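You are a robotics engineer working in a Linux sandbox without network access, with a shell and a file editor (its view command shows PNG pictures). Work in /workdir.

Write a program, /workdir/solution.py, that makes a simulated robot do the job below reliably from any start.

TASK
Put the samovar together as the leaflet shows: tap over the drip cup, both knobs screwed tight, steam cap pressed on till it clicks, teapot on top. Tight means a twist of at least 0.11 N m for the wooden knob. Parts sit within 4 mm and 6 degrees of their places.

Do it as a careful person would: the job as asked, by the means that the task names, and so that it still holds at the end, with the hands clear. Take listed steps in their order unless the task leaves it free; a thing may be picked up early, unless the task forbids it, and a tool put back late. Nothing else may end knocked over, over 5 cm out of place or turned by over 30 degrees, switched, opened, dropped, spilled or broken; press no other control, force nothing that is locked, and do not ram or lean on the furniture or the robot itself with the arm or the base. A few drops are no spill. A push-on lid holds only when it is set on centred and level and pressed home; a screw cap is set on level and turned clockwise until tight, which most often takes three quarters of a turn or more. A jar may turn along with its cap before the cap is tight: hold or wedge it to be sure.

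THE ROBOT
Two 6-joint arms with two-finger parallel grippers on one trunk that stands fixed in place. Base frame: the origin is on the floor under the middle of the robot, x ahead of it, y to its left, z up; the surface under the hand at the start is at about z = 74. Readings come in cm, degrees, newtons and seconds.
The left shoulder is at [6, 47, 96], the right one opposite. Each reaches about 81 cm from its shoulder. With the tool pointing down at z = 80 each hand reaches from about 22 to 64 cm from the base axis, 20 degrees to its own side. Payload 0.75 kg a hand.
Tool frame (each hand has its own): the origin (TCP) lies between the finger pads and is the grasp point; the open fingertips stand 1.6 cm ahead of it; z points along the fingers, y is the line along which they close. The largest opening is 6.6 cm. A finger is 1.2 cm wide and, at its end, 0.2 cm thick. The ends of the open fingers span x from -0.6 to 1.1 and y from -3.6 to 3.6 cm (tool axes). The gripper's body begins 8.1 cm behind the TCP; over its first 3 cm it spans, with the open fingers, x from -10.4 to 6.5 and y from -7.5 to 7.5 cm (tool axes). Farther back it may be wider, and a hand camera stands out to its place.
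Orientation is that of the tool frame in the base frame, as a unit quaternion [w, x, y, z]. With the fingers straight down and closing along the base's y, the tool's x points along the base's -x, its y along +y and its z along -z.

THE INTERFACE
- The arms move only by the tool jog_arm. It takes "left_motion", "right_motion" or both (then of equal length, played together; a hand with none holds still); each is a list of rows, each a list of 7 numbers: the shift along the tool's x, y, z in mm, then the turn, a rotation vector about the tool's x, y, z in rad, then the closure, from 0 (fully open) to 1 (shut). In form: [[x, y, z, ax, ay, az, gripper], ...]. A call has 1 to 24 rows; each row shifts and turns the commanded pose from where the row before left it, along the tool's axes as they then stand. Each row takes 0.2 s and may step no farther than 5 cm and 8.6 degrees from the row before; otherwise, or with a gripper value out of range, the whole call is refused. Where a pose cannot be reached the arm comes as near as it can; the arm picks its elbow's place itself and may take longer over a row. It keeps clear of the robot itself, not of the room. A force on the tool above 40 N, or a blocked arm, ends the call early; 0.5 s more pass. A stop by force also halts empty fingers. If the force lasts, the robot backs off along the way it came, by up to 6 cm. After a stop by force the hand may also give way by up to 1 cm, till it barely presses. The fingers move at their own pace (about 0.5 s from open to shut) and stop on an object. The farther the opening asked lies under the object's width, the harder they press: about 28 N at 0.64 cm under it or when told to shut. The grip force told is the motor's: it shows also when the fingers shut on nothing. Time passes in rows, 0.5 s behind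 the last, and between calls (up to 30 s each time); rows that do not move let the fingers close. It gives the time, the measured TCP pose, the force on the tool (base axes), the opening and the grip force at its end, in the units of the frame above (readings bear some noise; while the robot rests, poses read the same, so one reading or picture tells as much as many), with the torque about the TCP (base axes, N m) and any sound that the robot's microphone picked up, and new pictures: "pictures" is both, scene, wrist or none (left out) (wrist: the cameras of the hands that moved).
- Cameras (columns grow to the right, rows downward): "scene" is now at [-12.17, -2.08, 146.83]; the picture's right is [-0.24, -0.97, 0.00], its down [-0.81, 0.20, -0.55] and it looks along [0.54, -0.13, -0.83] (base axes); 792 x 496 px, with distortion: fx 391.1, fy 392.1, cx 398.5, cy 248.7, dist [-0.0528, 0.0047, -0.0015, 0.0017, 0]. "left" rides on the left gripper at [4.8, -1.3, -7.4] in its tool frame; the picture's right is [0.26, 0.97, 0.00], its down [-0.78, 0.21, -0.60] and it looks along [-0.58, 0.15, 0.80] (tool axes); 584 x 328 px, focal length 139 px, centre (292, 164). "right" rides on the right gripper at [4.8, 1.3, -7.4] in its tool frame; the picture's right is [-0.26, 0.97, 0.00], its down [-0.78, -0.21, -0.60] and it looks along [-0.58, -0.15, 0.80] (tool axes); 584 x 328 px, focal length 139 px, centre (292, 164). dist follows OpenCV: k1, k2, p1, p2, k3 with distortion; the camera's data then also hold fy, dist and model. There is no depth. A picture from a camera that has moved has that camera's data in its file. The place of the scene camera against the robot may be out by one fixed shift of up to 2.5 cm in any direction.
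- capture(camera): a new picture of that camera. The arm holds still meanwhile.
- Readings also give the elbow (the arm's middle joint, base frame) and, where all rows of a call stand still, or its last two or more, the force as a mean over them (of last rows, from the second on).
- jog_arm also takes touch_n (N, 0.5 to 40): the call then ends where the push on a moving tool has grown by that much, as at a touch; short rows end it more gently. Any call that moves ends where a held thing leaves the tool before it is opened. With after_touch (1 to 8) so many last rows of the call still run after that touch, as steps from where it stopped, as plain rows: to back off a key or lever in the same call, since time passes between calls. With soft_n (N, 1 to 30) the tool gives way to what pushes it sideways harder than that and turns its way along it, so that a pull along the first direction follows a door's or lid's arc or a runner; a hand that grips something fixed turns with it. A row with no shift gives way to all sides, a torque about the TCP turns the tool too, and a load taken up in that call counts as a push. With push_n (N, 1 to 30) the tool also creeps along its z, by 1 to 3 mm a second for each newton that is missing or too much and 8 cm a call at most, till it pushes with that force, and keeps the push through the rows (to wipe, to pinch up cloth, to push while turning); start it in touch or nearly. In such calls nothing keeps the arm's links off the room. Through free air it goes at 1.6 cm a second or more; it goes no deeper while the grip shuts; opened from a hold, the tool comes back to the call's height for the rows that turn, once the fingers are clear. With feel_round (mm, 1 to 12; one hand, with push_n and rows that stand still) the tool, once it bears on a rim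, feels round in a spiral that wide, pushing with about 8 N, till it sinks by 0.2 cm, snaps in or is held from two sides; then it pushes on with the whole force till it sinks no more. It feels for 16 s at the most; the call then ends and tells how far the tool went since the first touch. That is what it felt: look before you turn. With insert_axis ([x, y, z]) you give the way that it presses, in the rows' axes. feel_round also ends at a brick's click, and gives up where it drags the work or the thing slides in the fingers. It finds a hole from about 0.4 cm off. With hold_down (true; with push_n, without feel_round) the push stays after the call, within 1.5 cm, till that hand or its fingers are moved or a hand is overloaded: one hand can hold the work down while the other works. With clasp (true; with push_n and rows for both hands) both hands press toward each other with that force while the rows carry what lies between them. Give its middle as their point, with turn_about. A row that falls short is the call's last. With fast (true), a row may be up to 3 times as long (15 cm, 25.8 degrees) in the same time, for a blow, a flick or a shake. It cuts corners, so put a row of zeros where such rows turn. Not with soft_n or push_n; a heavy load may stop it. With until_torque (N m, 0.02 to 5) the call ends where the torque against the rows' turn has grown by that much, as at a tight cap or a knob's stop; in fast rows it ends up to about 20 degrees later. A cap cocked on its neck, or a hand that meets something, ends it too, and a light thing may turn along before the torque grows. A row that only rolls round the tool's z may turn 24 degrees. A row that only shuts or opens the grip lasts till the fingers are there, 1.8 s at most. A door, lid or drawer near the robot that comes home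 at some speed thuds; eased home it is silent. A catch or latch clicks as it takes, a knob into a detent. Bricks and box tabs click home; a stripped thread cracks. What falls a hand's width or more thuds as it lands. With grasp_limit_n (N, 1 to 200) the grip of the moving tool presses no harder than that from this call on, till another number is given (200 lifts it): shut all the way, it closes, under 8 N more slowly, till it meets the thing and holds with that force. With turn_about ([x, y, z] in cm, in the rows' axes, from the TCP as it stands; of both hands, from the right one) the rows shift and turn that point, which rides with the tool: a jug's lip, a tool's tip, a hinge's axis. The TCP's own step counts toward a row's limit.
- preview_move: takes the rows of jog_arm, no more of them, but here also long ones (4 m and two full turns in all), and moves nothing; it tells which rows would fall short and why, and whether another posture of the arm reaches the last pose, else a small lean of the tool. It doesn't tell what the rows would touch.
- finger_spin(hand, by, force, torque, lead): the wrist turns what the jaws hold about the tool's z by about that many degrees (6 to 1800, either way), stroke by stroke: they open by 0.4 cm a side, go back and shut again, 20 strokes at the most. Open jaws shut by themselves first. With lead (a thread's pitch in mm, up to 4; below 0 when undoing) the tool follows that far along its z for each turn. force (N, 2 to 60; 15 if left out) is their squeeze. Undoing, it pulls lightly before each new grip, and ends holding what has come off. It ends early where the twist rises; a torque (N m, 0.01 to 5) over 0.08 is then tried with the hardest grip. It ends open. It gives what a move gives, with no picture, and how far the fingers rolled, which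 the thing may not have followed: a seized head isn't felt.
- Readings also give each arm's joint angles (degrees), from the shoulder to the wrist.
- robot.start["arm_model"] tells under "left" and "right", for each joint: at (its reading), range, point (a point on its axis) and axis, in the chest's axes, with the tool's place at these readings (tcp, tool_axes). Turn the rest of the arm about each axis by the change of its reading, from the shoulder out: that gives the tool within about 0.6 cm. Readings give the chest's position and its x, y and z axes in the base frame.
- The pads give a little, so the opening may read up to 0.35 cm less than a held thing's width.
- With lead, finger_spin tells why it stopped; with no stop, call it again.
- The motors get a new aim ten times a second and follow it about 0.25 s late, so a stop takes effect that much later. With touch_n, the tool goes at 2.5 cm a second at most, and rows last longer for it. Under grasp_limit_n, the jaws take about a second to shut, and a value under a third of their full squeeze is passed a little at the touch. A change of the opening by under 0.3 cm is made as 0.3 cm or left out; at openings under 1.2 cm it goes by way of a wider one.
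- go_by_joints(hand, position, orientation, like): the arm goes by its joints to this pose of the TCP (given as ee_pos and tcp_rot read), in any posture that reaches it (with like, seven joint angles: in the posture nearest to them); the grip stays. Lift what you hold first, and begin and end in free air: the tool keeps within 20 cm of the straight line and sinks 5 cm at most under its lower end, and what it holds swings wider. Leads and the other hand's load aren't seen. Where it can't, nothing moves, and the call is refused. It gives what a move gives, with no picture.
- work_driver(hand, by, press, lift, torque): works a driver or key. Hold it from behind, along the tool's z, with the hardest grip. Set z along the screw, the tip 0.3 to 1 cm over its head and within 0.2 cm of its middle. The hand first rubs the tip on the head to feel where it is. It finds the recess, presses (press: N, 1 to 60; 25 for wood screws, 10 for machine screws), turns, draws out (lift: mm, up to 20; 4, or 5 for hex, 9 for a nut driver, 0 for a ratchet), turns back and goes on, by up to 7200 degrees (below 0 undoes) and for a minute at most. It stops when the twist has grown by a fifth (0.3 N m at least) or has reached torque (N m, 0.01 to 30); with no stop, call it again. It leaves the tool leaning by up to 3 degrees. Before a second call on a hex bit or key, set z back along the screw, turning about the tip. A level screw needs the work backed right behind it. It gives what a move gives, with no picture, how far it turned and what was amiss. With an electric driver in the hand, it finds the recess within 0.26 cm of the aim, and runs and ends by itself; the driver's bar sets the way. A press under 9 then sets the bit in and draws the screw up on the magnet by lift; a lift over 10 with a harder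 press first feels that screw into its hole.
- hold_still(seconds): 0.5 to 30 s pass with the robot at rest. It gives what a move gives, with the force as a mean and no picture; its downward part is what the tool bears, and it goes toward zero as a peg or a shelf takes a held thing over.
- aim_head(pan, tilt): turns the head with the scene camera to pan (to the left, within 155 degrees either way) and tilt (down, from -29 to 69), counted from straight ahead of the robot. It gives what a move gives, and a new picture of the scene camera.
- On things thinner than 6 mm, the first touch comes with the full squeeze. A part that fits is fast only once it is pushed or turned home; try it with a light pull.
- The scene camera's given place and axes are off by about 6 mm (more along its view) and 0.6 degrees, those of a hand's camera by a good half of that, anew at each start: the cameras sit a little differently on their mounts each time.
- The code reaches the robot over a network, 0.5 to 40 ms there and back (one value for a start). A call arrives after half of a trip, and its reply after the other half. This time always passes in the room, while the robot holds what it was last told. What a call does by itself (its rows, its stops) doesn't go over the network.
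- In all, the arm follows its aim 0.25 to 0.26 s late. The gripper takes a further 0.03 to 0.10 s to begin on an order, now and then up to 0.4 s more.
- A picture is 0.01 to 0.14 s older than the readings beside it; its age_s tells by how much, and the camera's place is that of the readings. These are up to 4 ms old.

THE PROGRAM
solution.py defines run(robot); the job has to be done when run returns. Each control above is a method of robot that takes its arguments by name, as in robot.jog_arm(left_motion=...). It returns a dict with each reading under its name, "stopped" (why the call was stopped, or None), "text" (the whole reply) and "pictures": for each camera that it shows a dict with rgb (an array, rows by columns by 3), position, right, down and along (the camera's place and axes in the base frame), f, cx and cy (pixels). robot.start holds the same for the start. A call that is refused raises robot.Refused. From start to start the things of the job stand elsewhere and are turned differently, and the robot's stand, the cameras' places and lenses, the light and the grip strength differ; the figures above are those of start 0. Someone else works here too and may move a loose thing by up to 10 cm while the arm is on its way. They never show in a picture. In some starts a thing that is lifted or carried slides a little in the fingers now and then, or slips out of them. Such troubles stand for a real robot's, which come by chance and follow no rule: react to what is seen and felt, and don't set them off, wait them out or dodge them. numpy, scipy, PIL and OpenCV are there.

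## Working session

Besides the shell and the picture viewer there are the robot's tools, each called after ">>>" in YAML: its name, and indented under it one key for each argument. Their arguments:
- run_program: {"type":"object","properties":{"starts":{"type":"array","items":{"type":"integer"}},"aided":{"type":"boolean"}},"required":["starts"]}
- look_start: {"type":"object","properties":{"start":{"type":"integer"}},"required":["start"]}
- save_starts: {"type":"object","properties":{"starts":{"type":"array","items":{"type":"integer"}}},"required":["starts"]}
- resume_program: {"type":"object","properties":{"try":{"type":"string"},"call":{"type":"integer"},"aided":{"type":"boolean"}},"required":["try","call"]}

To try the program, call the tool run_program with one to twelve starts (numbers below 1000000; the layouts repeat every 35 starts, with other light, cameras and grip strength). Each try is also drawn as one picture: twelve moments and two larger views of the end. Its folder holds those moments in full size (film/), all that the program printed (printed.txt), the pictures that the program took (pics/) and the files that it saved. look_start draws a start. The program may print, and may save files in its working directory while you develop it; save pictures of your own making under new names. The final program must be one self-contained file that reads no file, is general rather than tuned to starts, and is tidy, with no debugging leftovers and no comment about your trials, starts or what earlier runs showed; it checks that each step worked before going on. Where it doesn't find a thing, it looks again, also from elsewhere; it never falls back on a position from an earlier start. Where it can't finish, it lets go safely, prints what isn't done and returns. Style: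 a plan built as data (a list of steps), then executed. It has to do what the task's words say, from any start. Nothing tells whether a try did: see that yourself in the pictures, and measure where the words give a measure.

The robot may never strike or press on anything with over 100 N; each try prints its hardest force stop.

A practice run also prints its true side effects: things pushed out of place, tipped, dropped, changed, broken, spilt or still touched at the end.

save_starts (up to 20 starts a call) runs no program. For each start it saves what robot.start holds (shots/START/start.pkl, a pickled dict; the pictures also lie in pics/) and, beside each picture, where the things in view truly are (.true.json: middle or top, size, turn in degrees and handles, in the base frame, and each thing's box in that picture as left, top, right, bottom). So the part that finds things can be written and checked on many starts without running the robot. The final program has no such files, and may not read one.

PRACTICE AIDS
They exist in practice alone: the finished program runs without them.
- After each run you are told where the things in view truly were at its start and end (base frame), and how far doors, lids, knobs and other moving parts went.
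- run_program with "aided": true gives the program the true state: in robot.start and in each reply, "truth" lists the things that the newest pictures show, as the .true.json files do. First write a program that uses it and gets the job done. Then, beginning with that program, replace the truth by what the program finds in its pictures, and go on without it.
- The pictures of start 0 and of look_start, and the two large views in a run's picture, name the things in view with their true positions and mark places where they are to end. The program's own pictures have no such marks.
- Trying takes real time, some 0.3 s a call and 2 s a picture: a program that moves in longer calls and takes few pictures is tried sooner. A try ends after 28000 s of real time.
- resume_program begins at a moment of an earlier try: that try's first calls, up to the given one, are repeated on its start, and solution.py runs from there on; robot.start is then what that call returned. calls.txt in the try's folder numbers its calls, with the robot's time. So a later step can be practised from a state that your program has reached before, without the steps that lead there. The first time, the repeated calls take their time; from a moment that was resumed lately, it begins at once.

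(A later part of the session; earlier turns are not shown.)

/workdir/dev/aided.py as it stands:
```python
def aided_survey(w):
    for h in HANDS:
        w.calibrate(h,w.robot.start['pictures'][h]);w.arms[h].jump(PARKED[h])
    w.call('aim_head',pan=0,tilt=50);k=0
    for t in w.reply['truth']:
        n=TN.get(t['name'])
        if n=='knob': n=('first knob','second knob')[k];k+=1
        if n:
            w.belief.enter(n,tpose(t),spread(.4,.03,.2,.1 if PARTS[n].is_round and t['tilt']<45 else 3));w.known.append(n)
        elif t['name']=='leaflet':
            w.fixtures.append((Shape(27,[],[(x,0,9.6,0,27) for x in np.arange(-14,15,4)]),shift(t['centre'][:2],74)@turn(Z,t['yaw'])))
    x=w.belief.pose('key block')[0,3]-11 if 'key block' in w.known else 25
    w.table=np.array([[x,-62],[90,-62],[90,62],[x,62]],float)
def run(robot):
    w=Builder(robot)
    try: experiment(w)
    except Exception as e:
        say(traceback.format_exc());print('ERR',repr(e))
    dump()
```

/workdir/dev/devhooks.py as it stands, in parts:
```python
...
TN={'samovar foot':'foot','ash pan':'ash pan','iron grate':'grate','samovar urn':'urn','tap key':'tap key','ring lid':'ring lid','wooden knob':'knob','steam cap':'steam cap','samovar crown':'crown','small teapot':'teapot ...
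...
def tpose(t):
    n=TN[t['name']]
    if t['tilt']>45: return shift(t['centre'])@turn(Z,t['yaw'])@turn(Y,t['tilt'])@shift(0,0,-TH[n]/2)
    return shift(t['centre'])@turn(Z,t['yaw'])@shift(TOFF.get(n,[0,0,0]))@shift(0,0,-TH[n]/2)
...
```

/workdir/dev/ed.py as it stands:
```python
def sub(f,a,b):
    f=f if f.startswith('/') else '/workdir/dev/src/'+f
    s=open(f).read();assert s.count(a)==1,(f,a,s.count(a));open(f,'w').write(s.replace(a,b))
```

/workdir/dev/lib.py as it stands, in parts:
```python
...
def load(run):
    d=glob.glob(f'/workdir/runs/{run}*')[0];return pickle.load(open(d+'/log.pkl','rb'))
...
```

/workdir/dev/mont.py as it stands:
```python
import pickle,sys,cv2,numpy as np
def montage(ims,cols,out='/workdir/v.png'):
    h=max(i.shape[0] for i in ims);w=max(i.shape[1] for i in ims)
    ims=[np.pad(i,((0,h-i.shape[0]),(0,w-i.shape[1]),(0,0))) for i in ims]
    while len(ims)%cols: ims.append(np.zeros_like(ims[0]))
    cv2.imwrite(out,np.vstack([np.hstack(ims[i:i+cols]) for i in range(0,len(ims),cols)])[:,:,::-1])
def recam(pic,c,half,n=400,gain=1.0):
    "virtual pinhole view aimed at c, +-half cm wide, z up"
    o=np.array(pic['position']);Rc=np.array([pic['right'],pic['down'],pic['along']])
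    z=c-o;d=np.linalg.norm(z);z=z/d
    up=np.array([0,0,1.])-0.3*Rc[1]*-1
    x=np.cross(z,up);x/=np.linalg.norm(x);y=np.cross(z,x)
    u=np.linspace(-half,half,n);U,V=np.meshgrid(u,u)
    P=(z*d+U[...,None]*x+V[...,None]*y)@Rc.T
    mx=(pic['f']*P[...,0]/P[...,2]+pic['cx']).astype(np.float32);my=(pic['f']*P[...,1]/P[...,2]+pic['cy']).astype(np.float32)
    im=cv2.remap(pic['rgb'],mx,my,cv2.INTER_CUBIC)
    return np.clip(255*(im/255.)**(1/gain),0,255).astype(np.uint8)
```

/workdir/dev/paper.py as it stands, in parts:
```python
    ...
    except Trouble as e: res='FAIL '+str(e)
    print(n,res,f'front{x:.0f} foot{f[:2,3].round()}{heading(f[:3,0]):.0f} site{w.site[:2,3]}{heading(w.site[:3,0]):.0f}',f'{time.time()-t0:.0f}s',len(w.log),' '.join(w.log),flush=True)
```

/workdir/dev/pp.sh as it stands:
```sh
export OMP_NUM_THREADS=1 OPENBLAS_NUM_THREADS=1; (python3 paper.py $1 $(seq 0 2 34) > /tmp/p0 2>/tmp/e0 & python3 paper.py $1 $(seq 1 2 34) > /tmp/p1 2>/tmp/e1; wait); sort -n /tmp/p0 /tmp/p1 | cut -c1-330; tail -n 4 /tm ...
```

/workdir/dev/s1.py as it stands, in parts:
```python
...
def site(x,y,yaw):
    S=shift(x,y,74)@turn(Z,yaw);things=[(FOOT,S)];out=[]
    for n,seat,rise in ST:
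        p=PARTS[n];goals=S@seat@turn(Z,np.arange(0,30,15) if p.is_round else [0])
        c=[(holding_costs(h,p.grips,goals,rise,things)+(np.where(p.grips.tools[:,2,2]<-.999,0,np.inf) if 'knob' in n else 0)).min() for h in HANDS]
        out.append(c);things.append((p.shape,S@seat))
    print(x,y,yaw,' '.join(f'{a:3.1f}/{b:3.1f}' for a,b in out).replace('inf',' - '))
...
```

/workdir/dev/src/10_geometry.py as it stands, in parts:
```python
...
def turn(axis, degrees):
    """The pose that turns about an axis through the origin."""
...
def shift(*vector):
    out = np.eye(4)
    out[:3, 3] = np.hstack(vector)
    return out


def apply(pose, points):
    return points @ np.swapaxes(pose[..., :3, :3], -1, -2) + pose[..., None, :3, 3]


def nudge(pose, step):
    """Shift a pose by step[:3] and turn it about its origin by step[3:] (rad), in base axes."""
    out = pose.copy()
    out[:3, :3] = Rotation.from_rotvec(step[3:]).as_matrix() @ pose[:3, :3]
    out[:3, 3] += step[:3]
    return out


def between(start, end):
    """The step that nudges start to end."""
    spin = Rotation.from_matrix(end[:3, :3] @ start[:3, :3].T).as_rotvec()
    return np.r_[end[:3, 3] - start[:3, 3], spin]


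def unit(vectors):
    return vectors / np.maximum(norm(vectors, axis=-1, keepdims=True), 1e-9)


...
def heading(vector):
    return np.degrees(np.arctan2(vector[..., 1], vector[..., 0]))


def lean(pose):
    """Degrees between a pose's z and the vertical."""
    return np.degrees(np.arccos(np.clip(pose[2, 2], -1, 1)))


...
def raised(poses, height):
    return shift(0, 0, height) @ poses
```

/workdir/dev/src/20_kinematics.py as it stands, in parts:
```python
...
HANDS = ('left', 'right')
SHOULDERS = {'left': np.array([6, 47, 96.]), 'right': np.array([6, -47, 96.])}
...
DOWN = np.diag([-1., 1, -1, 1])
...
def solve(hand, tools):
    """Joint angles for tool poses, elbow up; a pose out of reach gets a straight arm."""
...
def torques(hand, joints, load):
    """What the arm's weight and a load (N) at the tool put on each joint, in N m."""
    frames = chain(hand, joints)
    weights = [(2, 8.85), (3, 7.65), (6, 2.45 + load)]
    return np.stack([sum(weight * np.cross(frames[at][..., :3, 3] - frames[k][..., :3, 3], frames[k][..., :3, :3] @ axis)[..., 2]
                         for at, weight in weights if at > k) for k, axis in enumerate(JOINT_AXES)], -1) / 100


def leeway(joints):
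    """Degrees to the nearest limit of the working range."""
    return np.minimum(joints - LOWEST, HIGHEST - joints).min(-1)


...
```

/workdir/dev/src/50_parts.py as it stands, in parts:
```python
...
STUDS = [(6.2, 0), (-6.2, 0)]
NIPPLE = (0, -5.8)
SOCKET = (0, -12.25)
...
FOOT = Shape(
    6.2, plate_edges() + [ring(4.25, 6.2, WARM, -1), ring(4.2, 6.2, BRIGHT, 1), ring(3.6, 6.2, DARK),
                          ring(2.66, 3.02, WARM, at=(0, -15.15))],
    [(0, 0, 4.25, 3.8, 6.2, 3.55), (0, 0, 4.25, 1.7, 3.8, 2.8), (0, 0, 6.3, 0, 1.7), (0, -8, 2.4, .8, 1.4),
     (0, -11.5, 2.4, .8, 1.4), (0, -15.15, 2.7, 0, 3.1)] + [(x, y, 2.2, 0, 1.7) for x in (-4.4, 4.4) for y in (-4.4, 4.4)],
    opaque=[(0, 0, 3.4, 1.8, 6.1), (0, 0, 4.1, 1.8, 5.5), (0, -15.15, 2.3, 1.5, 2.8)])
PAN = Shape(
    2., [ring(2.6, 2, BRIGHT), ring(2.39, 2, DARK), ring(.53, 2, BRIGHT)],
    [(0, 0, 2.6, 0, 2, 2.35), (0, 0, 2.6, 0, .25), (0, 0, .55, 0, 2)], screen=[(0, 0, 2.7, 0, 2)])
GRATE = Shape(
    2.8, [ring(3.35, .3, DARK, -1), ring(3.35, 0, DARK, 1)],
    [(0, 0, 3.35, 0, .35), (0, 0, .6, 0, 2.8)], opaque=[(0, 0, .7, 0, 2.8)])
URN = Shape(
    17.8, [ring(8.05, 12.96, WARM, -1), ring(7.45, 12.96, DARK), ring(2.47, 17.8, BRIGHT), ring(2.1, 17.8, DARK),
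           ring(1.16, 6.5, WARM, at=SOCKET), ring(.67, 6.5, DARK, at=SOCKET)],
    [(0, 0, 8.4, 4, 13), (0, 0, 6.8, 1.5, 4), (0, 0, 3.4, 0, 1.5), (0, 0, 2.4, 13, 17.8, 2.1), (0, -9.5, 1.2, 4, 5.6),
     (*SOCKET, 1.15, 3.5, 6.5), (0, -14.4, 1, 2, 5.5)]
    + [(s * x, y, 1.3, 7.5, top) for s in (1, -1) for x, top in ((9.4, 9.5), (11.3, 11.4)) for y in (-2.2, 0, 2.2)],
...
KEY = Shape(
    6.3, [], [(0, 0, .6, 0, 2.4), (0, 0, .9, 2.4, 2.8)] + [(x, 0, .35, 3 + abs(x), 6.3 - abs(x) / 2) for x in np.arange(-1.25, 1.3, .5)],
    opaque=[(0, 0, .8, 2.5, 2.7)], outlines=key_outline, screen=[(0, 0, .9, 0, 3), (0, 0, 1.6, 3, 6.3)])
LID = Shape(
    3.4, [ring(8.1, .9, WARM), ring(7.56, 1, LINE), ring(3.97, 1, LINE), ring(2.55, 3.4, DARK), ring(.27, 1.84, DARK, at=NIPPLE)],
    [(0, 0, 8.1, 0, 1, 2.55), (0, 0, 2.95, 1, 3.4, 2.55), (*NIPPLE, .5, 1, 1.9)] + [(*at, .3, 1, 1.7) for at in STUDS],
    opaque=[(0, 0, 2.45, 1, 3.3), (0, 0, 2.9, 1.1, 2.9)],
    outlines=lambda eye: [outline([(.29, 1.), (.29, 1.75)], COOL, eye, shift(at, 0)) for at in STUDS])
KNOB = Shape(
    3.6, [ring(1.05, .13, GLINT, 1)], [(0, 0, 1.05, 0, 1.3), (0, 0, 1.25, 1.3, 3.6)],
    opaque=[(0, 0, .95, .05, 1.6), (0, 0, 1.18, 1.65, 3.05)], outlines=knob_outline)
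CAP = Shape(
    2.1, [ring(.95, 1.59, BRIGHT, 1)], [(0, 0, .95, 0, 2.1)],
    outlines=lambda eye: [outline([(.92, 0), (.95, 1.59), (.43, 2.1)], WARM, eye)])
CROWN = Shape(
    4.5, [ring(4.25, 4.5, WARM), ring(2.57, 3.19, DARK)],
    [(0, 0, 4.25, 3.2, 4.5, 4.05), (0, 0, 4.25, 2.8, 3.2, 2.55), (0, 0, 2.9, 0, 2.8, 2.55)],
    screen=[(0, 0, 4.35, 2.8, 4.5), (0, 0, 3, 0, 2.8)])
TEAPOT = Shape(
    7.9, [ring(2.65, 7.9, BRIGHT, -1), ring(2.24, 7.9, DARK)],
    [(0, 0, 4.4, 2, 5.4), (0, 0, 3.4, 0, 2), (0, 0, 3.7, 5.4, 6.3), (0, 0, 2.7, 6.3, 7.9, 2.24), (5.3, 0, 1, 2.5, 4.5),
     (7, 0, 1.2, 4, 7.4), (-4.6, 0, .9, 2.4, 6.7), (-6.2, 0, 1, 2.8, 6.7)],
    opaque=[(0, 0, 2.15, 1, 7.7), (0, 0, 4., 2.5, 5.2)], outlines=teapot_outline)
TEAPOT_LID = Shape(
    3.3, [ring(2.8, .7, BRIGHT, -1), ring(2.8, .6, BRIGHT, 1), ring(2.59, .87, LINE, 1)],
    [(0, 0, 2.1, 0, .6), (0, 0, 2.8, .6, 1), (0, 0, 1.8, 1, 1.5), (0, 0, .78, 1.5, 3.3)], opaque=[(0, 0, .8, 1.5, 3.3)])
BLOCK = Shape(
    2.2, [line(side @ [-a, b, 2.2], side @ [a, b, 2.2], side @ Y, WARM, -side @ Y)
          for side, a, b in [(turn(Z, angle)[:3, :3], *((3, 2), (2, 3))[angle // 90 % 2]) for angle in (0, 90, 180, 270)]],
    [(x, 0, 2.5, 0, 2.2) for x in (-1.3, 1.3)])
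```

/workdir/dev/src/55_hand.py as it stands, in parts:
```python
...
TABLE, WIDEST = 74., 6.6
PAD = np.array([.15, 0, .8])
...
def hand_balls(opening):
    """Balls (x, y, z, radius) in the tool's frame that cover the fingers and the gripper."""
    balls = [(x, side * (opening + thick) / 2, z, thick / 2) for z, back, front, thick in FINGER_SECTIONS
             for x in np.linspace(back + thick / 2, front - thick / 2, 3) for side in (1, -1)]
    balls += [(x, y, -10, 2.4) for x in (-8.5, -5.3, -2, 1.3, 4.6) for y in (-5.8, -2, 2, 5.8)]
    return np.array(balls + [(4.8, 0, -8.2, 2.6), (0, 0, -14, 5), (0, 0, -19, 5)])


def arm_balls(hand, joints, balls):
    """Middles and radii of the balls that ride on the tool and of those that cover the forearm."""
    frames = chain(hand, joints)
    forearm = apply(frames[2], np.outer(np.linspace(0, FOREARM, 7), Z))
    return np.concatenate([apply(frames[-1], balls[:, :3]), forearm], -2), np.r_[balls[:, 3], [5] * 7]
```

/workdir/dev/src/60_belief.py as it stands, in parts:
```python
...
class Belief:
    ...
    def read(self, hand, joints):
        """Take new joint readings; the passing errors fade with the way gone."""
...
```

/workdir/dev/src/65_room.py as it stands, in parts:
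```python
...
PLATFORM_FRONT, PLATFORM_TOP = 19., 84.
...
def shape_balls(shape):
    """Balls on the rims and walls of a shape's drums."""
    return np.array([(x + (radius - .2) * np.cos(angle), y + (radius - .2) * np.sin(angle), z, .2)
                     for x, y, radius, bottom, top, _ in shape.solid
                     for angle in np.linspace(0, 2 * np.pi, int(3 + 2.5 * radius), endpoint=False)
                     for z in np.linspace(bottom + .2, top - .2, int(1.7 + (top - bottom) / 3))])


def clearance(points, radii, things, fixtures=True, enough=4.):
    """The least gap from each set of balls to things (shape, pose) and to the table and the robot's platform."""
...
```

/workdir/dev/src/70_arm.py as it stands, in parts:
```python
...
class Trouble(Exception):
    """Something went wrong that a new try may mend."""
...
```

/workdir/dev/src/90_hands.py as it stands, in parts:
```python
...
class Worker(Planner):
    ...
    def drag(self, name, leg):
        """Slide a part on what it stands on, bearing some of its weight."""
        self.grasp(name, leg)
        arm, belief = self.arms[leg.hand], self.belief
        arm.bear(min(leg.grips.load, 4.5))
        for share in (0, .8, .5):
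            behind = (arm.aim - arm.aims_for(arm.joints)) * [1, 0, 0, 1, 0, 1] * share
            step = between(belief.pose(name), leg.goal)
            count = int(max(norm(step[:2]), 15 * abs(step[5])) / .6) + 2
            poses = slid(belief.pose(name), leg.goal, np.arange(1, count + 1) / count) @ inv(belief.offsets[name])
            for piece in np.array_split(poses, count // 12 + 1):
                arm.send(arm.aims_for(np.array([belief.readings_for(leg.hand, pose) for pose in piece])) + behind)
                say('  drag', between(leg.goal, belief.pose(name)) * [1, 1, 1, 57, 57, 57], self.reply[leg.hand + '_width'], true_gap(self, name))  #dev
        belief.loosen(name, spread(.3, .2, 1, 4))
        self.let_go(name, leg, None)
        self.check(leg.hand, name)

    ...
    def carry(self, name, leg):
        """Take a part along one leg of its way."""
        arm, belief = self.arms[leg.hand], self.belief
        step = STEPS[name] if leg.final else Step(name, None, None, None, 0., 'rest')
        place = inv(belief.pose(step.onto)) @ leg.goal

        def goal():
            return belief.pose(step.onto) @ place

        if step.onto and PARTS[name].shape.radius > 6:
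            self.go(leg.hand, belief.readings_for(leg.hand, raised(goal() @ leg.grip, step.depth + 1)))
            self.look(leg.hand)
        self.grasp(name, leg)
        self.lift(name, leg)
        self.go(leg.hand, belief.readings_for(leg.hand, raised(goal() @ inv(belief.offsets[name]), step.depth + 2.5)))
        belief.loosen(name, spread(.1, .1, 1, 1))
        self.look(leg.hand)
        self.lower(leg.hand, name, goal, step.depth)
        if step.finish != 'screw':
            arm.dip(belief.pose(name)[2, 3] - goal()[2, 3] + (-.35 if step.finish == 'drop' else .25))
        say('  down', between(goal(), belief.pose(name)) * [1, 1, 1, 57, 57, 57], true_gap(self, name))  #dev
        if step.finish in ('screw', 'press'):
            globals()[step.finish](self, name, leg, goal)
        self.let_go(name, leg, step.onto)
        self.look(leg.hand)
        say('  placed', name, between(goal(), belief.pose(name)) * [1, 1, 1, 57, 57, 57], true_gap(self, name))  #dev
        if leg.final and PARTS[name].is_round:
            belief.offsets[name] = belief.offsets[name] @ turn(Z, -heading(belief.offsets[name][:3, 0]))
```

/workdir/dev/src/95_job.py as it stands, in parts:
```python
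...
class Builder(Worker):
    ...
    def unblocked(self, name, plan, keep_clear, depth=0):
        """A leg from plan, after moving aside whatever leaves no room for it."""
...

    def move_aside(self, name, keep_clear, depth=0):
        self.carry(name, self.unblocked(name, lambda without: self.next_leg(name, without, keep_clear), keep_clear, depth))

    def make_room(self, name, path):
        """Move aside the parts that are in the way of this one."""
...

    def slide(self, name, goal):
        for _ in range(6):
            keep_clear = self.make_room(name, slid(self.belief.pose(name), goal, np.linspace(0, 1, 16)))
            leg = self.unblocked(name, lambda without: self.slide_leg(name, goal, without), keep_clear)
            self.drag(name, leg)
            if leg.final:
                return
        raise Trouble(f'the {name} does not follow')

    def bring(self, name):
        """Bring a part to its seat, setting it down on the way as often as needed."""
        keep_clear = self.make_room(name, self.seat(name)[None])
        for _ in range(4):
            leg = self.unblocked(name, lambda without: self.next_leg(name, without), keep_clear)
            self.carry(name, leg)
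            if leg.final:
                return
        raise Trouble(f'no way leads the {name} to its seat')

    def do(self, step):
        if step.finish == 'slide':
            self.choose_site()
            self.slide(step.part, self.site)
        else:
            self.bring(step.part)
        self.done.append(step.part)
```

```bash
cd /workdir/dev; cp -r src src_ctx4; cat > src/75_grips.py <<'EOF'
# ---------------------------------------------------------------- grips

Grips = namedtuple('Grips', 'tools width opening rise load')
Part = namedtuple('Part', 'shape turns grips')  # turns: those that leave the part as it was
ANY_TURN, ONE_WAY = tuple(range(0, 360, 15)), (0,)


def grips(shape, places, width, opening, azimuths=ONE_WAY, tilts=(0, 10, 20, 30, 40, 50), load=0., pad=PAD):
    """Tool poses in a part's frame that put the pads on both sides of a place, along its y, and clear the part."""
    tilts = sorted({sign * tilt for tilt in tilts for sign in (1, -1)})
    tools = np.array([turn(Z, azimuth) @ place @ turn(Y, tilt) @ DOWN @ shift(-pad)
                      for place in places for azimuth in azimuths for tilt in tilts])
    balls = hand_balls(opening)
    tools = tools[clearance(apply(tools, balls[:, :3]), balls[:, 3], [(shape, np.eye(4))], False) > .02]
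    return Grips(tools, width, opening, shape.height - places[0][2, 3] + 3.5, load)


def across(shape, z, width, opening, **options):
    return grips(shape, [shift(0, 0, z)], width, opening, **options)


def on_wall(shape, radius, z, width, opening, **options):
    return grips(shape, [shift(0, radius, z), shift(0, -radius, z)], width, opening, **options)


KNOB_PART = Part(KNOB, ANY_TURN, [
    across(KNOB, 2.3, 2.5, 4.4, tilts=(0, 15, 35, 45, 55, 70, 90, 110, 125, 140), pad=PAD * Z),
    grips(KNOB, [shift(0, 0, 1.8) @ turn(X, side) for side in (90, -90)], 3.6, 5.4, tilts=(0,), pad=.9 * Z)])
PARTS = {
    'foot': Part(FOOT, ONE_WAY, [on_wall(FOOT, 3.9, 5.1, .65, 2.6, azimuths=ANY_TURN, load=3.)]),
    'ash pan': Part(PAN, ANY_TURN, [across(PAN, 1.4, 1.1, 2.4, tilts=(0, 8, 16)), across(PAN, 1.3, 5.2, WIDEST)]),
    'grate': Part(GRATE, ANY_TURN, [across(GRATE, 1.7, 1.2, 3., load=.8)]),
    'urn': Part(URN, ONE_WAY, [across(URN, 15.8, 4.8, WIDEST, azimuths=ANY_TURN, load=6.8)]),
    'tap key': Part(KEY, (0, 180), [across(KEY, 4.6, .54, 2.8)]),
    'ring lid': Part(LID, ONE_WAY, [across(LID, 2.25, 5.9, WIDEST, azimuths=ANY_TURN, load=2.)]),
    'first knob': KNOB_PART,
    'second knob': KNOB_PART,
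    'steam cap': Part(CAP, ANY_TURN, [across(CAP, 1.2, 1.9, 3.8)]),
    'crown': Part(CROWN, ANY_TURN, [on_wall(CROWN, 4.15, 4.3, .25, 2., load=.8)]),
    'teapot': Part(TEAPOT, ONE_WAY, [across(TEAPOT, 7.8, 5.3, WIDEST, azimuths=ANY_TURN, load=1.5)]),
    'teapot lid': Part(TEAPOT_LID, ANY_TURN, [across(TEAPOT_LID, 2.5, 1.56, 3.4)]),
    'key block': Part(BLOCK, (0, 180), []),
}
EOF
cat > src/78_plan.py <<'EOF'
# ---------------------------------------------------------------- the plan
# Each step: a part, what it goes onto, its seat there, how deep it sinks from the first touch
# to the seat, and how it is left there.

Step = namedtuple('Step', 'part onto seat depth finish')

PLAN = [
    Step('foot', None, (0, 0, 0), 0., 'slide'),
    Step('ash pan', 'foot', (0, 0, 2.2), 4., 'rest'),
    Step('grate', 'foot', (0, 0, 4.4), 1.8, 'rest'),
    Step('urn', 'foot', (0, 0, 5.4), .8, 'rest'),
    Step('tap key', 'urn', (*SOCKET, 4.15), 2.35, 'drop'),
    Step('ring lid', 'urn', (0, 0, 12.4), 5., 'rest'),
    Step('first knob', 'ring lid', (*STUDS[0], 1.6), .2, 'screw'),
    Step('second knob', 'ring lid', (*STUDS[1], 1.6), .2, 'screw'),
    Step('steam cap', 'ring lid', (*NIPPLE, 1.), .85, 'press'),
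    Step('crown', 'ring lid', (0, 0, 3.4), 2., 'rest'),
    Step('teapot', 'crown', (0, 0, 3.19), 1.3, 'rest'),
    Step('teapot lid', 'teapot', (0, 0, 7.3), .6, 'rest'),
]
STEPS = {step.part: step for step in PLAN}
EOF
grep LEG /workdir/runs/021*/say.txt | cut -c1-170; cat > tabc.py <<'EOF'
exec(open('lib.py').read())
import json
def truth(n):
    T=[]
    for c in ('scene','left','right'):
        for t in json.load(open(f'/workdir/shots/{n}/pics/000_{c}.true.json'))['things']:
            if not any(t['name']==u['name'] and t['centre']==u['centre'] for u in T): T.append(t)
    return T
for n in range(35):
    T=truth(n);o=[]
    for nm in ('foot','urn'):
        g=tpose([t for t in T if TN.get(t['name'])==nm][0]);o.append(f"{nm}({g[0,3]:.0f},{g[1,3]:.0f},{heading(g[:3,0]):.0f})")
    far=[f"{TN[t['name']]}{min(norm(tpose(t)[:2,3]-SHOULDERS[h][:2]) for h in HANDS):.0f}" for t in T if t['name'] in TN and min(norm(tpose(t)[:2,3]-SHOULDERS[h][:2]) for h in HANDS)>61]
    print(n,len([t for t in T if t['name'] in TN]),*o,*far)
EOF
python3 tabc.py
```

```text
[3] LEG first knob right cost 11.9 False [24.17 -5.56 75.26] -> [ 40.81 -52.7   75.26] yaw 122 lean 92 tilt 18
[36] LEG foot right cost 1.7 True [55.5  -2.39 74.  ] -> [40.  0. 74.] yaw -88 lean 0 tilt 30
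[58] LEG ash pan right cost 1.9 True [ 32.8 -11.9  74. ] -> [39.9   0.44 76.19] yaw -103 lean 0 tilt 8
[99] LEG grate right cost 0.8 True [ 36.8 -23.7  74. ] -> [39.88  0.38 78.38] yaw 166 lean 0 tilt 10
[142] LEG second knob left cost 10.5 False [28.77  9.24 75.24] -> [38.02 41.8  75.24] yaw -130 lean 92 tilt 2
[173] LEG urn left cost 1.5 True [50.91 23.56 74.  ] -> [39.87  0.38 79.37] yaw -89 lean 0 tilt 30
[212] LEG tap key left cost 1.8 True [29.65 23.03 73.95] -> [27.67  0.09 83.37] yaw 91 lean 1 tilt 1
[248] LEG ring lid right cost 1.3 True [ 50.84 -21.3   74.  ] -> [39.9   0.27 91.79] yaw -89 lean 1 tilt 20
[305] LEG first knob right cost 6.8 False [ 40.66 -52.56  75.25] -> [ 41.9  -51.07  74.  ] yaw 80 lean 0 tilt 55
[335] LEG first knob right cost 0.5 True [ 41.72 -50.7   74.  ] -> [40.07 -5.81 93.33] yaw -89 lean 0 tilt 0
[573] LEG second knob left cost 6.4 False [38.01 42.17 75.23] -> [44.93 57.4  74.  ] yaw 111 lean 0 tilt 55
[602] LEG second knob left cost 0.4 True [45.19 57.31 74.01] -> [40.02  6.42 93.36] yaw 120 lean 0 tilt 0
[879] LEG steam cap right cost 2.0 True [ 24.48 -13.54  73.96] -> [34.15  0.28 92.75] yaw -91 lean 0 tilt 10
[934] LEG crown right cost 0.6 True [ 54.8  -38.77  73.97] -> [39.92  0.17 95.17] yaw 75 lean 0 tilt 20
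[987] LEG teapot right cost 1.4 True [ 33.48 -41.42  73.96] -> [40.2   0.36 98.26] yaw -90 lean 0 tilt 30
[993] LEG teapot right cost 1.4 True [ 33.53 -41.32  73.95] -> [40.2   0.37 98.21] yaw -90 lean 0 tilt 30
[1042] LEG teapot lid right cost 1.9 True [ 25.53 -24.19  74.02] -> [ 40.18   0.37 106.1 ] yaw 60 lean 0 tilt 42
0 13 foot(49,-4,-94) urn(61,23,72) foot61 steam cap72
1 13 foot(62,7,-105) urn(52,36,89) foot69 ring lid65
2 13 foot(55,-2,-88) urn(51,24,-12) foot67
3 13 foot(52,-5,-112) urn(62,25,-149) foot63
4 13 foot(64,14,-77) urn(54,35,-173) foot67
5 13 foot(52,2,-85) urn(67,24,148) foot65 urn65
6 13 foot(55,3,-103) urn(56,31,123) foot66 ring lid61
7 13 foot(47,3,-82) urn(51,24,-176) ash pan71
8 13 foot(59,11,123) urn(70,42,-163) foot64 urn64 ring lid71
9 13 foot(63,12,-89) urn(56,35,104) foot67 ring lid64
10 13 foot(53,6,-96) urn(57,35,-76) foot62
11 13 foot(49,-4,-90) urn(51,28,114) ash pan71
12 13 foot(52,2,-92) urn(61,25,143) foot64
13 13 foot(59,1,-90) urn(67,25,158) foot70 urn65 ring lid63
14 13 foot(44,11,-90) urn(59,33,148) knob63
15 13 foot(52,-7,96) urn(49,16,-90)
16 13 foot(51,5,-91) urn(58,32,-122) foot61
17 13 foot(55,5,-82) urn(51,35,87) foot64
18 13 foot(49,-3,-86) urn(62,24,-76) foot62
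19 12 foot(59,13,-85) urn(56,35,158) foot63 ring lid64
20 13 foot(60,-3,-93) urn(66,21,-180) foot70 urn65
21 13 foot(49,12,-98) urn(54,42,3) ash pan65
22 13 foot(52,1,-76) urn(60,28,2) foot65
23 13 foot(55,-10,-91) urn(55,20,110) foot61
24 13 foot(55,22,63) urn(56,43,168)
25 13 foot(49,6,-90) urn(65,30,-74) urn61 steam cap67
26 13 foot(48,8,-95) urn(57,33,-93)
27 13 foot(55,11,-89) urn(53,42,0)
28 13 foot(59,3,-121) urn(49,37,77) foot69
29 13 foot(47,2,91) urn(58,24,156)
30 13 foot(55,1,-99) urn(55,27,154) foot67
31 13 foot(65,17,85) urn(50,38,-176) foot67 ring lid62
32 13 foot(44,2,12) urn(56,25,-162) knob66 knob69 steam cap63
33 13 foot(50,4,99) urn(69,39,-143) foot61 urn64 ring lid65
34 13 foot(47,10,-95) urn(65,41,-97) ring lid61 knob68
```

```bash
cd /workdir/dev; cat > src/85_planner.py <<'EOF'
# ---------------------------------------------------------------- planner
# A hold is a hand with one of a part's grips. Costs tell how awkward a hold is; inf where it can't be had.

Leg = namedtuple('Leg', 'cost hand grips grip goal final')
NO_LEG = Leg(np.inf, *[None] * 5)
RELAY_COST = 4.
MOST_TORQUE = 11.2  # N m with which the shoulder still lifts
BORNE_IN_SLIDING = 4.5  # N
STUD_REACH, EASY_REACH = 54., 61.
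PLACES = np.random.default_rng(0).uniform((23, -58, -180), (62, 58, 180), (1500, 3))


def reach_costs(hand, tools, rise, opening, load):
    """For an arm that comes straight down to each tool pose."""
    balls, tilts = hand_balls(opening), np.degrees(np.arccos(np.clip(-tools[..., 2, 2], -1, 1)))
    handy = (abs(tools[..., 2, 1]) < .14) & (tilts < 60)
    handy[handy] = (tools[handy][:, 2, :3] @ balls[:, :3].T - balls[:, 3]).min(1, initial=0) + tools[handy][:, 2, 3] > TABLE + .05
    joints = solve(hand, np.array([tools[handy], raised(tools[handy], rise)]))
    slack = leeway(joints).min(0)
    costs = np.full(tilts.shape, np.inf)
    costs[handy] = (np.where(slack > 3, 2.5 * np.exp(-slack / 7), np.inf) + .5 * (tilts[handy] / 40) ** 2
                    + .2 * (joints[0, :, 3] / 45) ** 2)
    if load > BORNE_IN_SLIDING:
        excess = torques(hand, joints[0], load)[:, 1] - MOST_TORQUE
        costs[handy] += np.where(excess < 0, 3 * np.exp(excess / .4), np.inf)
    return costs


def room_costs(hand, tools, rise, opening, things):
    """For the open hand that comes straight down to each tool pose among things."""
    joints = solve(hand, np.array([raised(tools, height) for height in np.linspace(0, rise, 3)]))
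    points, radii = arm_balls(hand, joints, hand_balls(opening))
    gaps = clearance(points, radii, things, False, 2.5).min(0)
    return np.where((gaps > .1) & (clearance(points[0], radii, []) > .05), 3 * np.exp(-gaps / .6), np.inf)


def holds(name):
    return [(hand, grips, tool) for hand in HANDS for grips in PARTS[name].grips for tool in grips.tools]


def holding_costs(name, poses, things=None, rise=0., most_load=np.inf):
    """The costs by the part's pose, its turn and the hold. Without things, only the reach counts."""
    turned, tables = poses[:, None] @ turn(Z, PARTS[name].turns), []
    for hand, grips in itertools.product(HANDS, PARTS[name].grips):
        tools, height = turned[:, :, None] @ grips.tools, max(rise, grips.rise)
        costs = reach_costs(hand, tools, height, grips.opening, min(grips.load, most_load))
        if things is not None and np.isfinite(costs).any():
            costs[np.isfinite(costs)] += room_costs(hand, tools[np.isfinite(costs)], height, grips.opening, things)
        tables.append(costs)
    return np.concatenate(tables, -1)


def seating_costs(name, seat, things):
    costs = holding_costs(name, seat[None], things, STEPS[name].depth + 2.5)[0]
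    if STEPS[name].finish == 'screw':
        costs[:, [tool[2, 2] > -.999 for _, _, tool in holds(name)]] = np.inf
    return costs


def cheapest_route(picks, stops, puts, direct):
    """The cost, the first hold and the rows of stops on the way from picks to puts, which are costs by hold."""
    onward = puts
    for _ in range(4):
        relays = stops + RELAY_COST + (stops + onward).min(1, keepdims=True)
        onward = np.minimum(puts, relays.min(0))
    totals = picks + (onward if direct else relays.min(0))
    hold, rows = totals.argmin(), []
    while np.isfinite(totals.min()) and (puts[hold] > onward[hold] or not (direct or rows)):
        rows.append(relays[:, hold].argmin())
        hold = (stops[rows[-1]] + onward).argmin()
    return totals.min(), totals.argmin(), rows


def make_leg(name, cost, hold, picks, puts, goal, final):
    """The leg with this hold, turned as suits best at its two ends."""
    hand, grips, tool = holds(name)[hold]
    first, last = (PARTS[name].turns[costs[:, hold].argmin()] for costs in (picks, puts))
    return Leg(cost, hand, grips, turn(Z, first) @ tool, goal @ turn(Z, last - first), final)


def placed_at(places, rest):
    """Poses for places (x, y, yaw) of a part that rests like this at the origin."""
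    poses = turn(Z, places[:, 2]) @ rest
    poses[:, :2, 3] = places[:, :2]
    return poses


def slid(start, end, shares):
    step = between(start, end) * [1, 1, 0, 0, 0, 1]
    return np.array([nudge(start, step * share) for share in shares])


def gaps_to(name, poses, things, enough=4.):
    """How near a part would come to things in each of these poses."""
    balls = shape_balls(PARTS[name].shape)
    return clearance(apply(poses, balls[:, :3]), balls[:, 3], things, False, enough)


def stacked(name, site):
    """Where a part ends if the foot stands at site."""
    step = STEPS[name]
    return site if step.onto is None else stacked(step.onto, site) @ shift(step.seat)


class Planner(Rig):
    """Chooses where the samovar is built, and how each part gets there."""

    def __init__(self, robot):
        super().__init__(robot)
        self.fixtures, self.table, self.site, self.done = [], None, None, []

    def obstacles(self, without=()):
        return self.things(without) + self.fixtures

    def loose(self):
        return [name for name in STEPS if name not in self.done]

    def seat(self, name):
        """Where a part is to end, reckoned from what is in place under it."""
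        step = STEPS[name]
        if step.onto is None:
            return self.site
        return (self.belief.pose(step.onto) if step.onto in self.done else self.seat(step.onto)) @ shift(step.seat)

    def built(self, name):
        """What will have been added to the samovar when a part's turn comes."""
        earlier = itertools.takewhile(lambda other: other != name, STEPS)
        return [(PARTS[other].shape, self.seat(other)) for other in earlier if other not in self.done]

    def table_margins(self, name, poses):
        """How far inside the table's edges, and ahead of the platform, a part would stand in each pose."""
        balls = shape_balls(PARTS[name].shape)
        points = apply(poses, balls[:, :3])[..., :2]
        sides = unit(np.roll(self.table, -1, 0) - self.table)
        inward = np.c_[-sides[:, 1], sides[:, 0]]
        margins = (points @ inward.T - (self.table * inward).sum(1)).min(-1) + np.where(balls[:, 1] < -9, 3, 0)
        return np.minimum(margins, points[..., 0] - PLATFORM_FRONT).min(-1)

    def sliding_costs(self, name, goals, room):
        """What it takes to slide a part to each goal and to clear so much room round it."""
        start = self.belief.pose(name)
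        paths = np.array([slid(start, goal, np.linspace(.1, 1, 8)) for goal in goals])
        costs = np.where(self.table_margins(name, paths).min(1) < .3, np.inf, 0)
        for other, (shape, pose) in zip(self.known + [None] * len(self.fixtures), self.obstacles()):
            if other != name:
                swept = gaps_to(name, paths, [(shape, pose)]).min(1) < 1.5
                covered = norm(goals[:, :2, 3] - pose[:2, 3], axis=1) < room + shape.radius
                weight = {'urn': 4, 'tap key': 2.5, 'ring lid': 2}.get(other, 1) if other in self.loose() else 20
                costs += RELAY_COST * weight * (swept | covered & (other not in ('ash pan', 'grate', 'urn', None)))
        return costs

    def building_cost(self, site, picks):
        """What it takes to bring all parts onto a foot at this site."""
        cost, things = 0, self.fixtures + [(FOOT, site)]
        for name in list(STEPS)[1:]:
            puts = seating_costs(name, stacked(name, site), things).min(0)
            relay = RELAY_COST * {'urn': 3, 'tap key': 2}.get(name, 1) + min(picks[name].min(), 5)
            cost += (np.minimum(picks[name], relay) + puts).min()
            things = things + [(PARTS[name].shape, stacked(name, site))]
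            if np.isinf(cost):
                break
        return cost

    def choose_site(self):
        """The place for the foot at which all can be done with the least ado; where it stands, if that will do."""
        start = self.belief.pose('foot')
        grid = np.array(list(itertools.product(np.arange(29, 52.), np.arange(-24, 25., 2), range(-165, 166, 15))))
        sites = placed_at(grid + [0, 0, heading(start[:3, 0])], shift(0, 0, TABLE))
        shoulders = np.array([SHOULDERS[hand][:2] for hand in HANDS])
        reaches = norm(apply(sites, np.c_[STUDS + [SOCKET], [0] * 3])[..., None, :2] - shoulders, axis=-1).min(-1)
        effort = (5 + norm(grid[:, :2] - start[:2, 3], axis=1) / 10 + abs(grid[:, 2]) / 12
                  + np.exp((reaches - STUD_REACH - [0, 0, 4]) / .7).sum(1))
        effort[self.table_margins('foot', sites) < 1.2] = np.inf
        guess = np.zeros(len(sites))
        for name in list(STEPS)[1:]:
            shoulder = shoulders[norm(shoulders - self.belief.pose(name)[:2, 3], axis=1).argmin()]
            excess = norm(grid[:, :2] - shoulder, axis=1) - EASY_REACH + 4 * (name == 'urn')
            guess += np.clip(excess / 2, 0, RELAY_COST) * (3 if name == 'urn' else 1)
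        best = np.argsort(effort + guess)[:400]
        effort[best] += self.sliding_costs('foot', sites[best], 13)
        picks = {name: holding_costs(name, self.belief.pose(name)[None], self.fixtures)[0].min(0) for name in STEPS}
        self.site, least = start, self.building_cost(start, picks) + self.sliding_costs('foot', start[None], 13)[0]
        for count, k in enumerate(best[np.argsort((effort + guess)[best])][:60]):
            if count > 10 and np.isfinite(least):
                break
            cost = effort[k] + self.building_cost(sites[k], picks)
            if cost < least:
                self.site, least = sites[k], cost
        if np.isinf(least):
            raise Trouble('no place on the table is fit to build on')
        return self.site is not start

    def lifting_place(self, name):
        """A place nearby from which a heavy part can be lifted; None if it can be where it stands."""
        start = self.belief.pose(name)
        steps = np.array([(0, 0, 0)] + list(itertools.product(range(-12, 1, 2), range(-8, 9, 2), [0])))
        goals = np.array([shift(step) @ start for step in steps])
        costs = holding_costs(name, goals).min((1, 2))
        costs[1:] += 2 + norm(steps[1:], axis=1) / 10 + self.sliding_costs(name, goals[1:], -np.inf)
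        return goals[costs.argmin()] if costs.argmin() else None

    def spots(self, name, keep_clear):
        """Free places on the table for a part, standing upright or as it rests now, and what speaks against each."""
        pose = self.belief.pose(name)
        poses = placed_at(PLACES, shift(0, 0, TABLE))
        if lean(pose) > 30:
            poses[::2] = placed_at(PLACES[::2], shift(-pose[:2, 3], 0) @ pose)
        poses = poses[self.table_margins(name, poses) > 2.5]
        gaps = gaps_to(name, poses, self.obstacles([name]) + keep_clear, 8)
        costs = 2 * np.exp(-gaps / 3) + norm(poses[:, :3, 3] - pose[:3, 3], axis=1) / 150
        return poses[gaps > 2][:300], costs[gaps > 2][:300]

    def next_leg(self, name, without=(), keep_clear=None):
        """The first leg of the cheapest way to a part's seat; with keep_clear, one that leads aside for now."""
        direct, around, later = keep_clear is None, self.obstacles([name, *without]), self.built(name)
        picks = holding_costs(name, self.belief.pose(name)[None], around)[0]
        puts = seating_costs(name, self.seat(name), around if direct else later + self.obstacles(self.loose()))
        totals = picks.min(0) + puts.min(0)
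        if np.isinf(picks.min() + puts.min()):
            return NO_LEG
        if direct and totals.min() < picks.min() + RELAY_COST + puts.min():
            return make_leg(name, totals.min(), totals.argmin(), picks, puts, self.seat(name), True)
        spots, drawbacks = self.spots(name, later + (keep_clear or []))
        if not len(spots):
            return NO_LEG
        stops, unsure = holding_costs(name, spots) + drawbacks[:, None, None], set(range(len(spots)))
        while True:
            cost, hold, rows = cheapest_route(picks.min(0), stops.min(1), puts.min(0), direct)
            if not unsure & set(rows):
                break
            for row in unsure & set(rows):
                stops[row] = holding_costs(name, spots[row, None], around + later)[0] + drawbacks[row]
                unsure.remove(row)
        if rows:
            return make_leg(name, cost, hold, picks, stops[rows[0]], spots[rows[0]], False)
        return make_leg(name, cost, hold, picks, puts, self.seat(name), True)

    def slide_leg(self, name, goal, without=()):
        """The leg that slides a part as far toward a goal as one grip allows."""
        start, around = self.belief.pose(name), self.obstacles([name, *without])
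        for share in (1, .7, .5, .3):
            path = slid(start, goal, np.linspace(0, share, 5))
            worst = holding_costs(name, path, around, most_load=BORNE_IN_SLIDING).max(0)
            if worst.min() < 6:
                break
        return make_leg(name, worst.min(), worst.argmin(), worst, worst, path[-1], share == 1)

    def hindered(self, name, path):
        """The loose parts that a part would touch on its path, or put out of reach at its end."""
        there = self.obstacles([name, *self.loose()])
        for other in self.loose():
            pose = self.belief.pose(other)
            if other != name and norm(path[:, :2, 3] - pose[:2, 3], axis=1).min() < 40:
                before, after = (holding_costs(other, pose[None], there + added, most_load=0).min()
                                 for added in ([], [(PARTS[name].shape, path[-1])]))
                if gaps_to(name, path, [(PARTS[other].shape, pose)]).min() < 1.2 or after > before + 2.5:
                    yield other

    def blocker(self, name, plan):
        """A loose part that has to go before plan(without) finds a leg for this one."""
        here = self.belief.pose(name)[:3, 3]
        others = sorted(set(self.loose()) - {name, 'foot'},
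                        key=lambda other: norm(self.belief.pose(other)[:3, 3] - here) - PARTS[other].shape.radius)
        for count, other in enumerate(others, 1):
            if np.isfinite(plan(others[:count]).cost):
                return other
        raise Trouble(f'no way to take hold of the {name}')
EOF
python3 - <<'EOF'
from ed import sub
sub('src/95_job.py',"""    def slide(self, name, goal):
        for _ in range(6):
            keep_clear = self.make_room(name, slid(self.belief.pose(name), goal, np.linspace(0, 1, 16)))
            leg = self.unblocked(name, lambda without: self.slide_leg(name, goal, without), keep_clear)
            self.drag(name, leg)
            if leg.final:
                return
        raise Trouble(f'the {name} does not follow')
""","""    def slide(self, name, goal):
        keep_clear = self.make_room(name, slid(self.belief.pose(name), goal, np.linspace(0, 1, 16)))
        self.drag(name, self.unblocked(name, lambda without: self.slide_leg(name, goal, without), keep_clear))

    def make_liftable(self, name):
        \"\"\"Slide a heavy part nearer till the arm can lift it.\"\"\"
        for _ in range(3 if PARTS[name].grips[0].load > BORNE_IN_SLIDING else 0):
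            goal = self.lifting_place(name)
            if goal is None:
                return
            self.slide(name, goal)

    def set_up(self, name):
        \"\"\"Slide the foot till it stands where both hands can build on it.\"\"\"
        for _ in range(7):
            if not self.choose_site():
                return
            self.slide(name, self.site)
        raise Trouble(f'the {name} does not follow')
""")
sub('src/95_job.py',"""        keep_clear = self.make_room(name, self.seat(name)[None])
        for _ in range(4):""","""        keep_clear = self.make_room(name, self.seat(name)[None])
        self.make_liftable(name)
        for _ in range(5):""")
sub('src/95_job.py',"""            self.choose_site()
            self.slide(step.part, self.site)
        else:""","""            self.set_up(step.part)
        else:""")
sub('src/95_job.py',"""    def move_aside(self, name, keep_clear, depth=0):
""","""    def move_aside(self, name, keep_clear, depth=0):
        self.make_liftable(name)
""")
sub('src/90_hands.py',"Step(name, None, None, None, 0., 'rest')","Step(name, None, None, 0., 'rest')")
sub('src/90_hands.py',"PARTS[name].is_round","PARTS[name].turns == ANY_TURN")
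sub('src/90_hands.py',"min(leg.grips.load, 4.5)","min(leg.grips.load, BORNE_IN_SLIDING)")
sub('paper.py',"PARTS[name].is_round","PARTS[name].turns==ANY_TURN")
sub('aided.py',"PARTS[n].is_round","PARTS[n].turns==ANY_TURN")
sub('paper.py',"site{w.site[:2,3]}{heading(w.site[:3,0]):.0f}'","'+('' if w.site is None else f'site{w.site[:2,3].round()}{heading(w.site[:3,0]):.0f}')")
EOF
cat pp.sh; time python3 paper.py 2 0
```

```text
export OMP_NUM_THREADS=1 OPENBLAS_NUM_THREADS=1; (python3 paper.py $1 $(seq 0 2 34) > /tmp/p0 2>/tmp/e0 & python3 paper.py $1 $(seq 1 2 34) > /tmp/p1 2>/tmp/e1; wait); sort -n /tmp/p0 /tmp/p1 | cut -c1-330; tail -n 4 /tmp/e0 /tmp/e1Traceback (most recent call last):
  File "<stdin>", line 2, in <module>
  File "/workdir/dev/ed.py", line 3, in sub
    s=open(f).read();assert s.count(a)==1,(f,a,s.count(a));open(f,'w').write(s.replace(a,b))
      ~~~~^^^
FileNotFoundError: [Errno 2] No such file or directory: '/workdir/dev/src/src/95_job.py'
Traceback (most recent call last):
  File "/workdir/dev/paper.py", line 36, in <module>
    for st in PLAN: w.do(st)
                    ~~~~^^^^
  File "/workdir/dev/src/95_job.py", line 55, in do
    self.slide(step.part, self.site)
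    ~~~~~~~~~~^^^^^^^^^^^^^^^^^^^^^^
  File "/workdir/dev/src/95_job.py", line 37, in slide
    self.drag(name, leg)
    ~~~~~~~~~^^^^^^^^^^^
  File "/workdir/dev/paper.py", line 23, in drag
    def drag(s,name,leg): s.move(name,leg,'~')
                          ~~~~~~^^^^^^^^^^^^^^
  File "/workdir/dev/paper.py", line 20, in move
    s.belief.enter(name,s.seat(name) if leg.final and PARTS[name].is_round else leg.goal,np.eye(6))
                                                      ^^^^^^^^^^^^^^^^^^^^
AttributeError: 'Part' object has no attribute 'is_round'

real	0m5.912s
user	0m5.747s
sys	0m0.338s
```

```bash
cd /workdir/dev; cat ed.py; python3 - <<'EOF'
from ed import sub
sub('95_job.py',"""    def slide(self, name, goal):
        for _ in range(6):
            keep_clear = self.make_room(name, slid(self.belief.pose(name), goal, np.linspace(0, 1, 16)))
            leg = self.unblocked(name, lambda without: self.slide_leg(name, goal, without), keep_clear)
            self.drag(name, leg)
            if leg.final:
                return
        raise Trouble(f'the {name} does not follow')
""","""    def slide(self, name, goal):
        keep_clear = self.make_room(name, slid(self.belief.pose(name), goal, np.linspace(0, 1, 16)))
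        self.drag(name, self.unblocked(name, lambda without: self.slide_leg(name, goal, without), keep_clear))

    def make_liftable(self, name):
        \"\"\"Slide a heavy part nearer till the arm can lift it.\"\"\"
        for _ in range(3 if PARTS[name].grips[0].load > BORNE_IN_SLIDING else 0):
            goal = self.lifting_place(name)
            if goal is None:
                return
            self.slide(name, goal)

    def set_up(self, name):
        \"\"\"Slide the foot till it stands where both hands can build on it.\"\"\"
        for _ in range(7):
            if not self.choose_site():
                return
            self.slide(name, self.site)
        raise Trouble(f'the {name} does not follow')
""")
sub('95_job.py',"""        keep_clear = self.make_room(name, self.seat(name)[None])
        for _ in range(4):""","""        keep_clear = self.make_room(name, self.seat(name)[None])
        self.make_liftable(name)
        for _ in range(5):""")
sub('95_job.py',"""            self.choose_site()
            self.slide(step.part, self.site)
        else:""","""            self.set_up(step.part)
        else:""")
sub('95_job.py',"""    def move_aside(self, name, keep_clear, depth=0):
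""","""    def move_aside(self, name, keep_clear, depth=0):
        self.make_liftable(name)
""")
sub('90_hands.py',"Step(name, None, None, None, 0., 'rest')","Step(name, None, None, 0., 'rest')")
sub('90_hands.py',"PARTS[name].is_round","PARTS[name].turns == ANY_TURN")
sub('90_hands.py',"min(leg.grips.load, 4.5)","min(leg.grips.load, BORNE_IN_SLIDING)")
sub('../paper.py',"PARTS[name].is_round","PARTS[name].turns==ANY_TURN")
sub('../aided.py',"PARTS[n].is_round","PARTS[n].turns==ANY_TURN")
sub('../paper.py',"site{w.site[:2,3]}{heading(w.site[:3,0]):.0f}'","'+('' if w.site is None else f'site{w.site[:2,3].round()}{heading(w.site[:3,0]):.0f}')")
EOF
time python3 paper.py 2 0
```

```text
def sub(f,a,b):
    f=f if f.startswith('/') else '/workdir/dev/src/'+f
    s=open(f).read();assert s.count(a)==1,(f,a,s.count(a));open(f,'w').write(s.replace(a,b))
2 OK front19 foot[55. -2.]-88 site[40.  0.]-88 14s 16 knob*:r13 foot~:r1 pan:r2 grate:r1 knob*:l12 urn:l2 key:l2 rlid:r1 knob*:r7 knob:r0 knob*:l7 knob:l0 cap:r2 crown:r1 teapot:r1 tlid:r2
0 FAIL no way to take hold of the steam cap front19 foot[49. -4.]-94 site[38.  0.]-94 14s 13 knob*:r14 foot~:r0 pan:r2 grate:r1 knob*:l14 urn*:l9 urn:l1 key:l2 rlid:r1 knob*:r7 knob:r0 knob*:l7 knob:l0
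real	0m29.239s
user	0m29.330s
sys	0m1.232s
```

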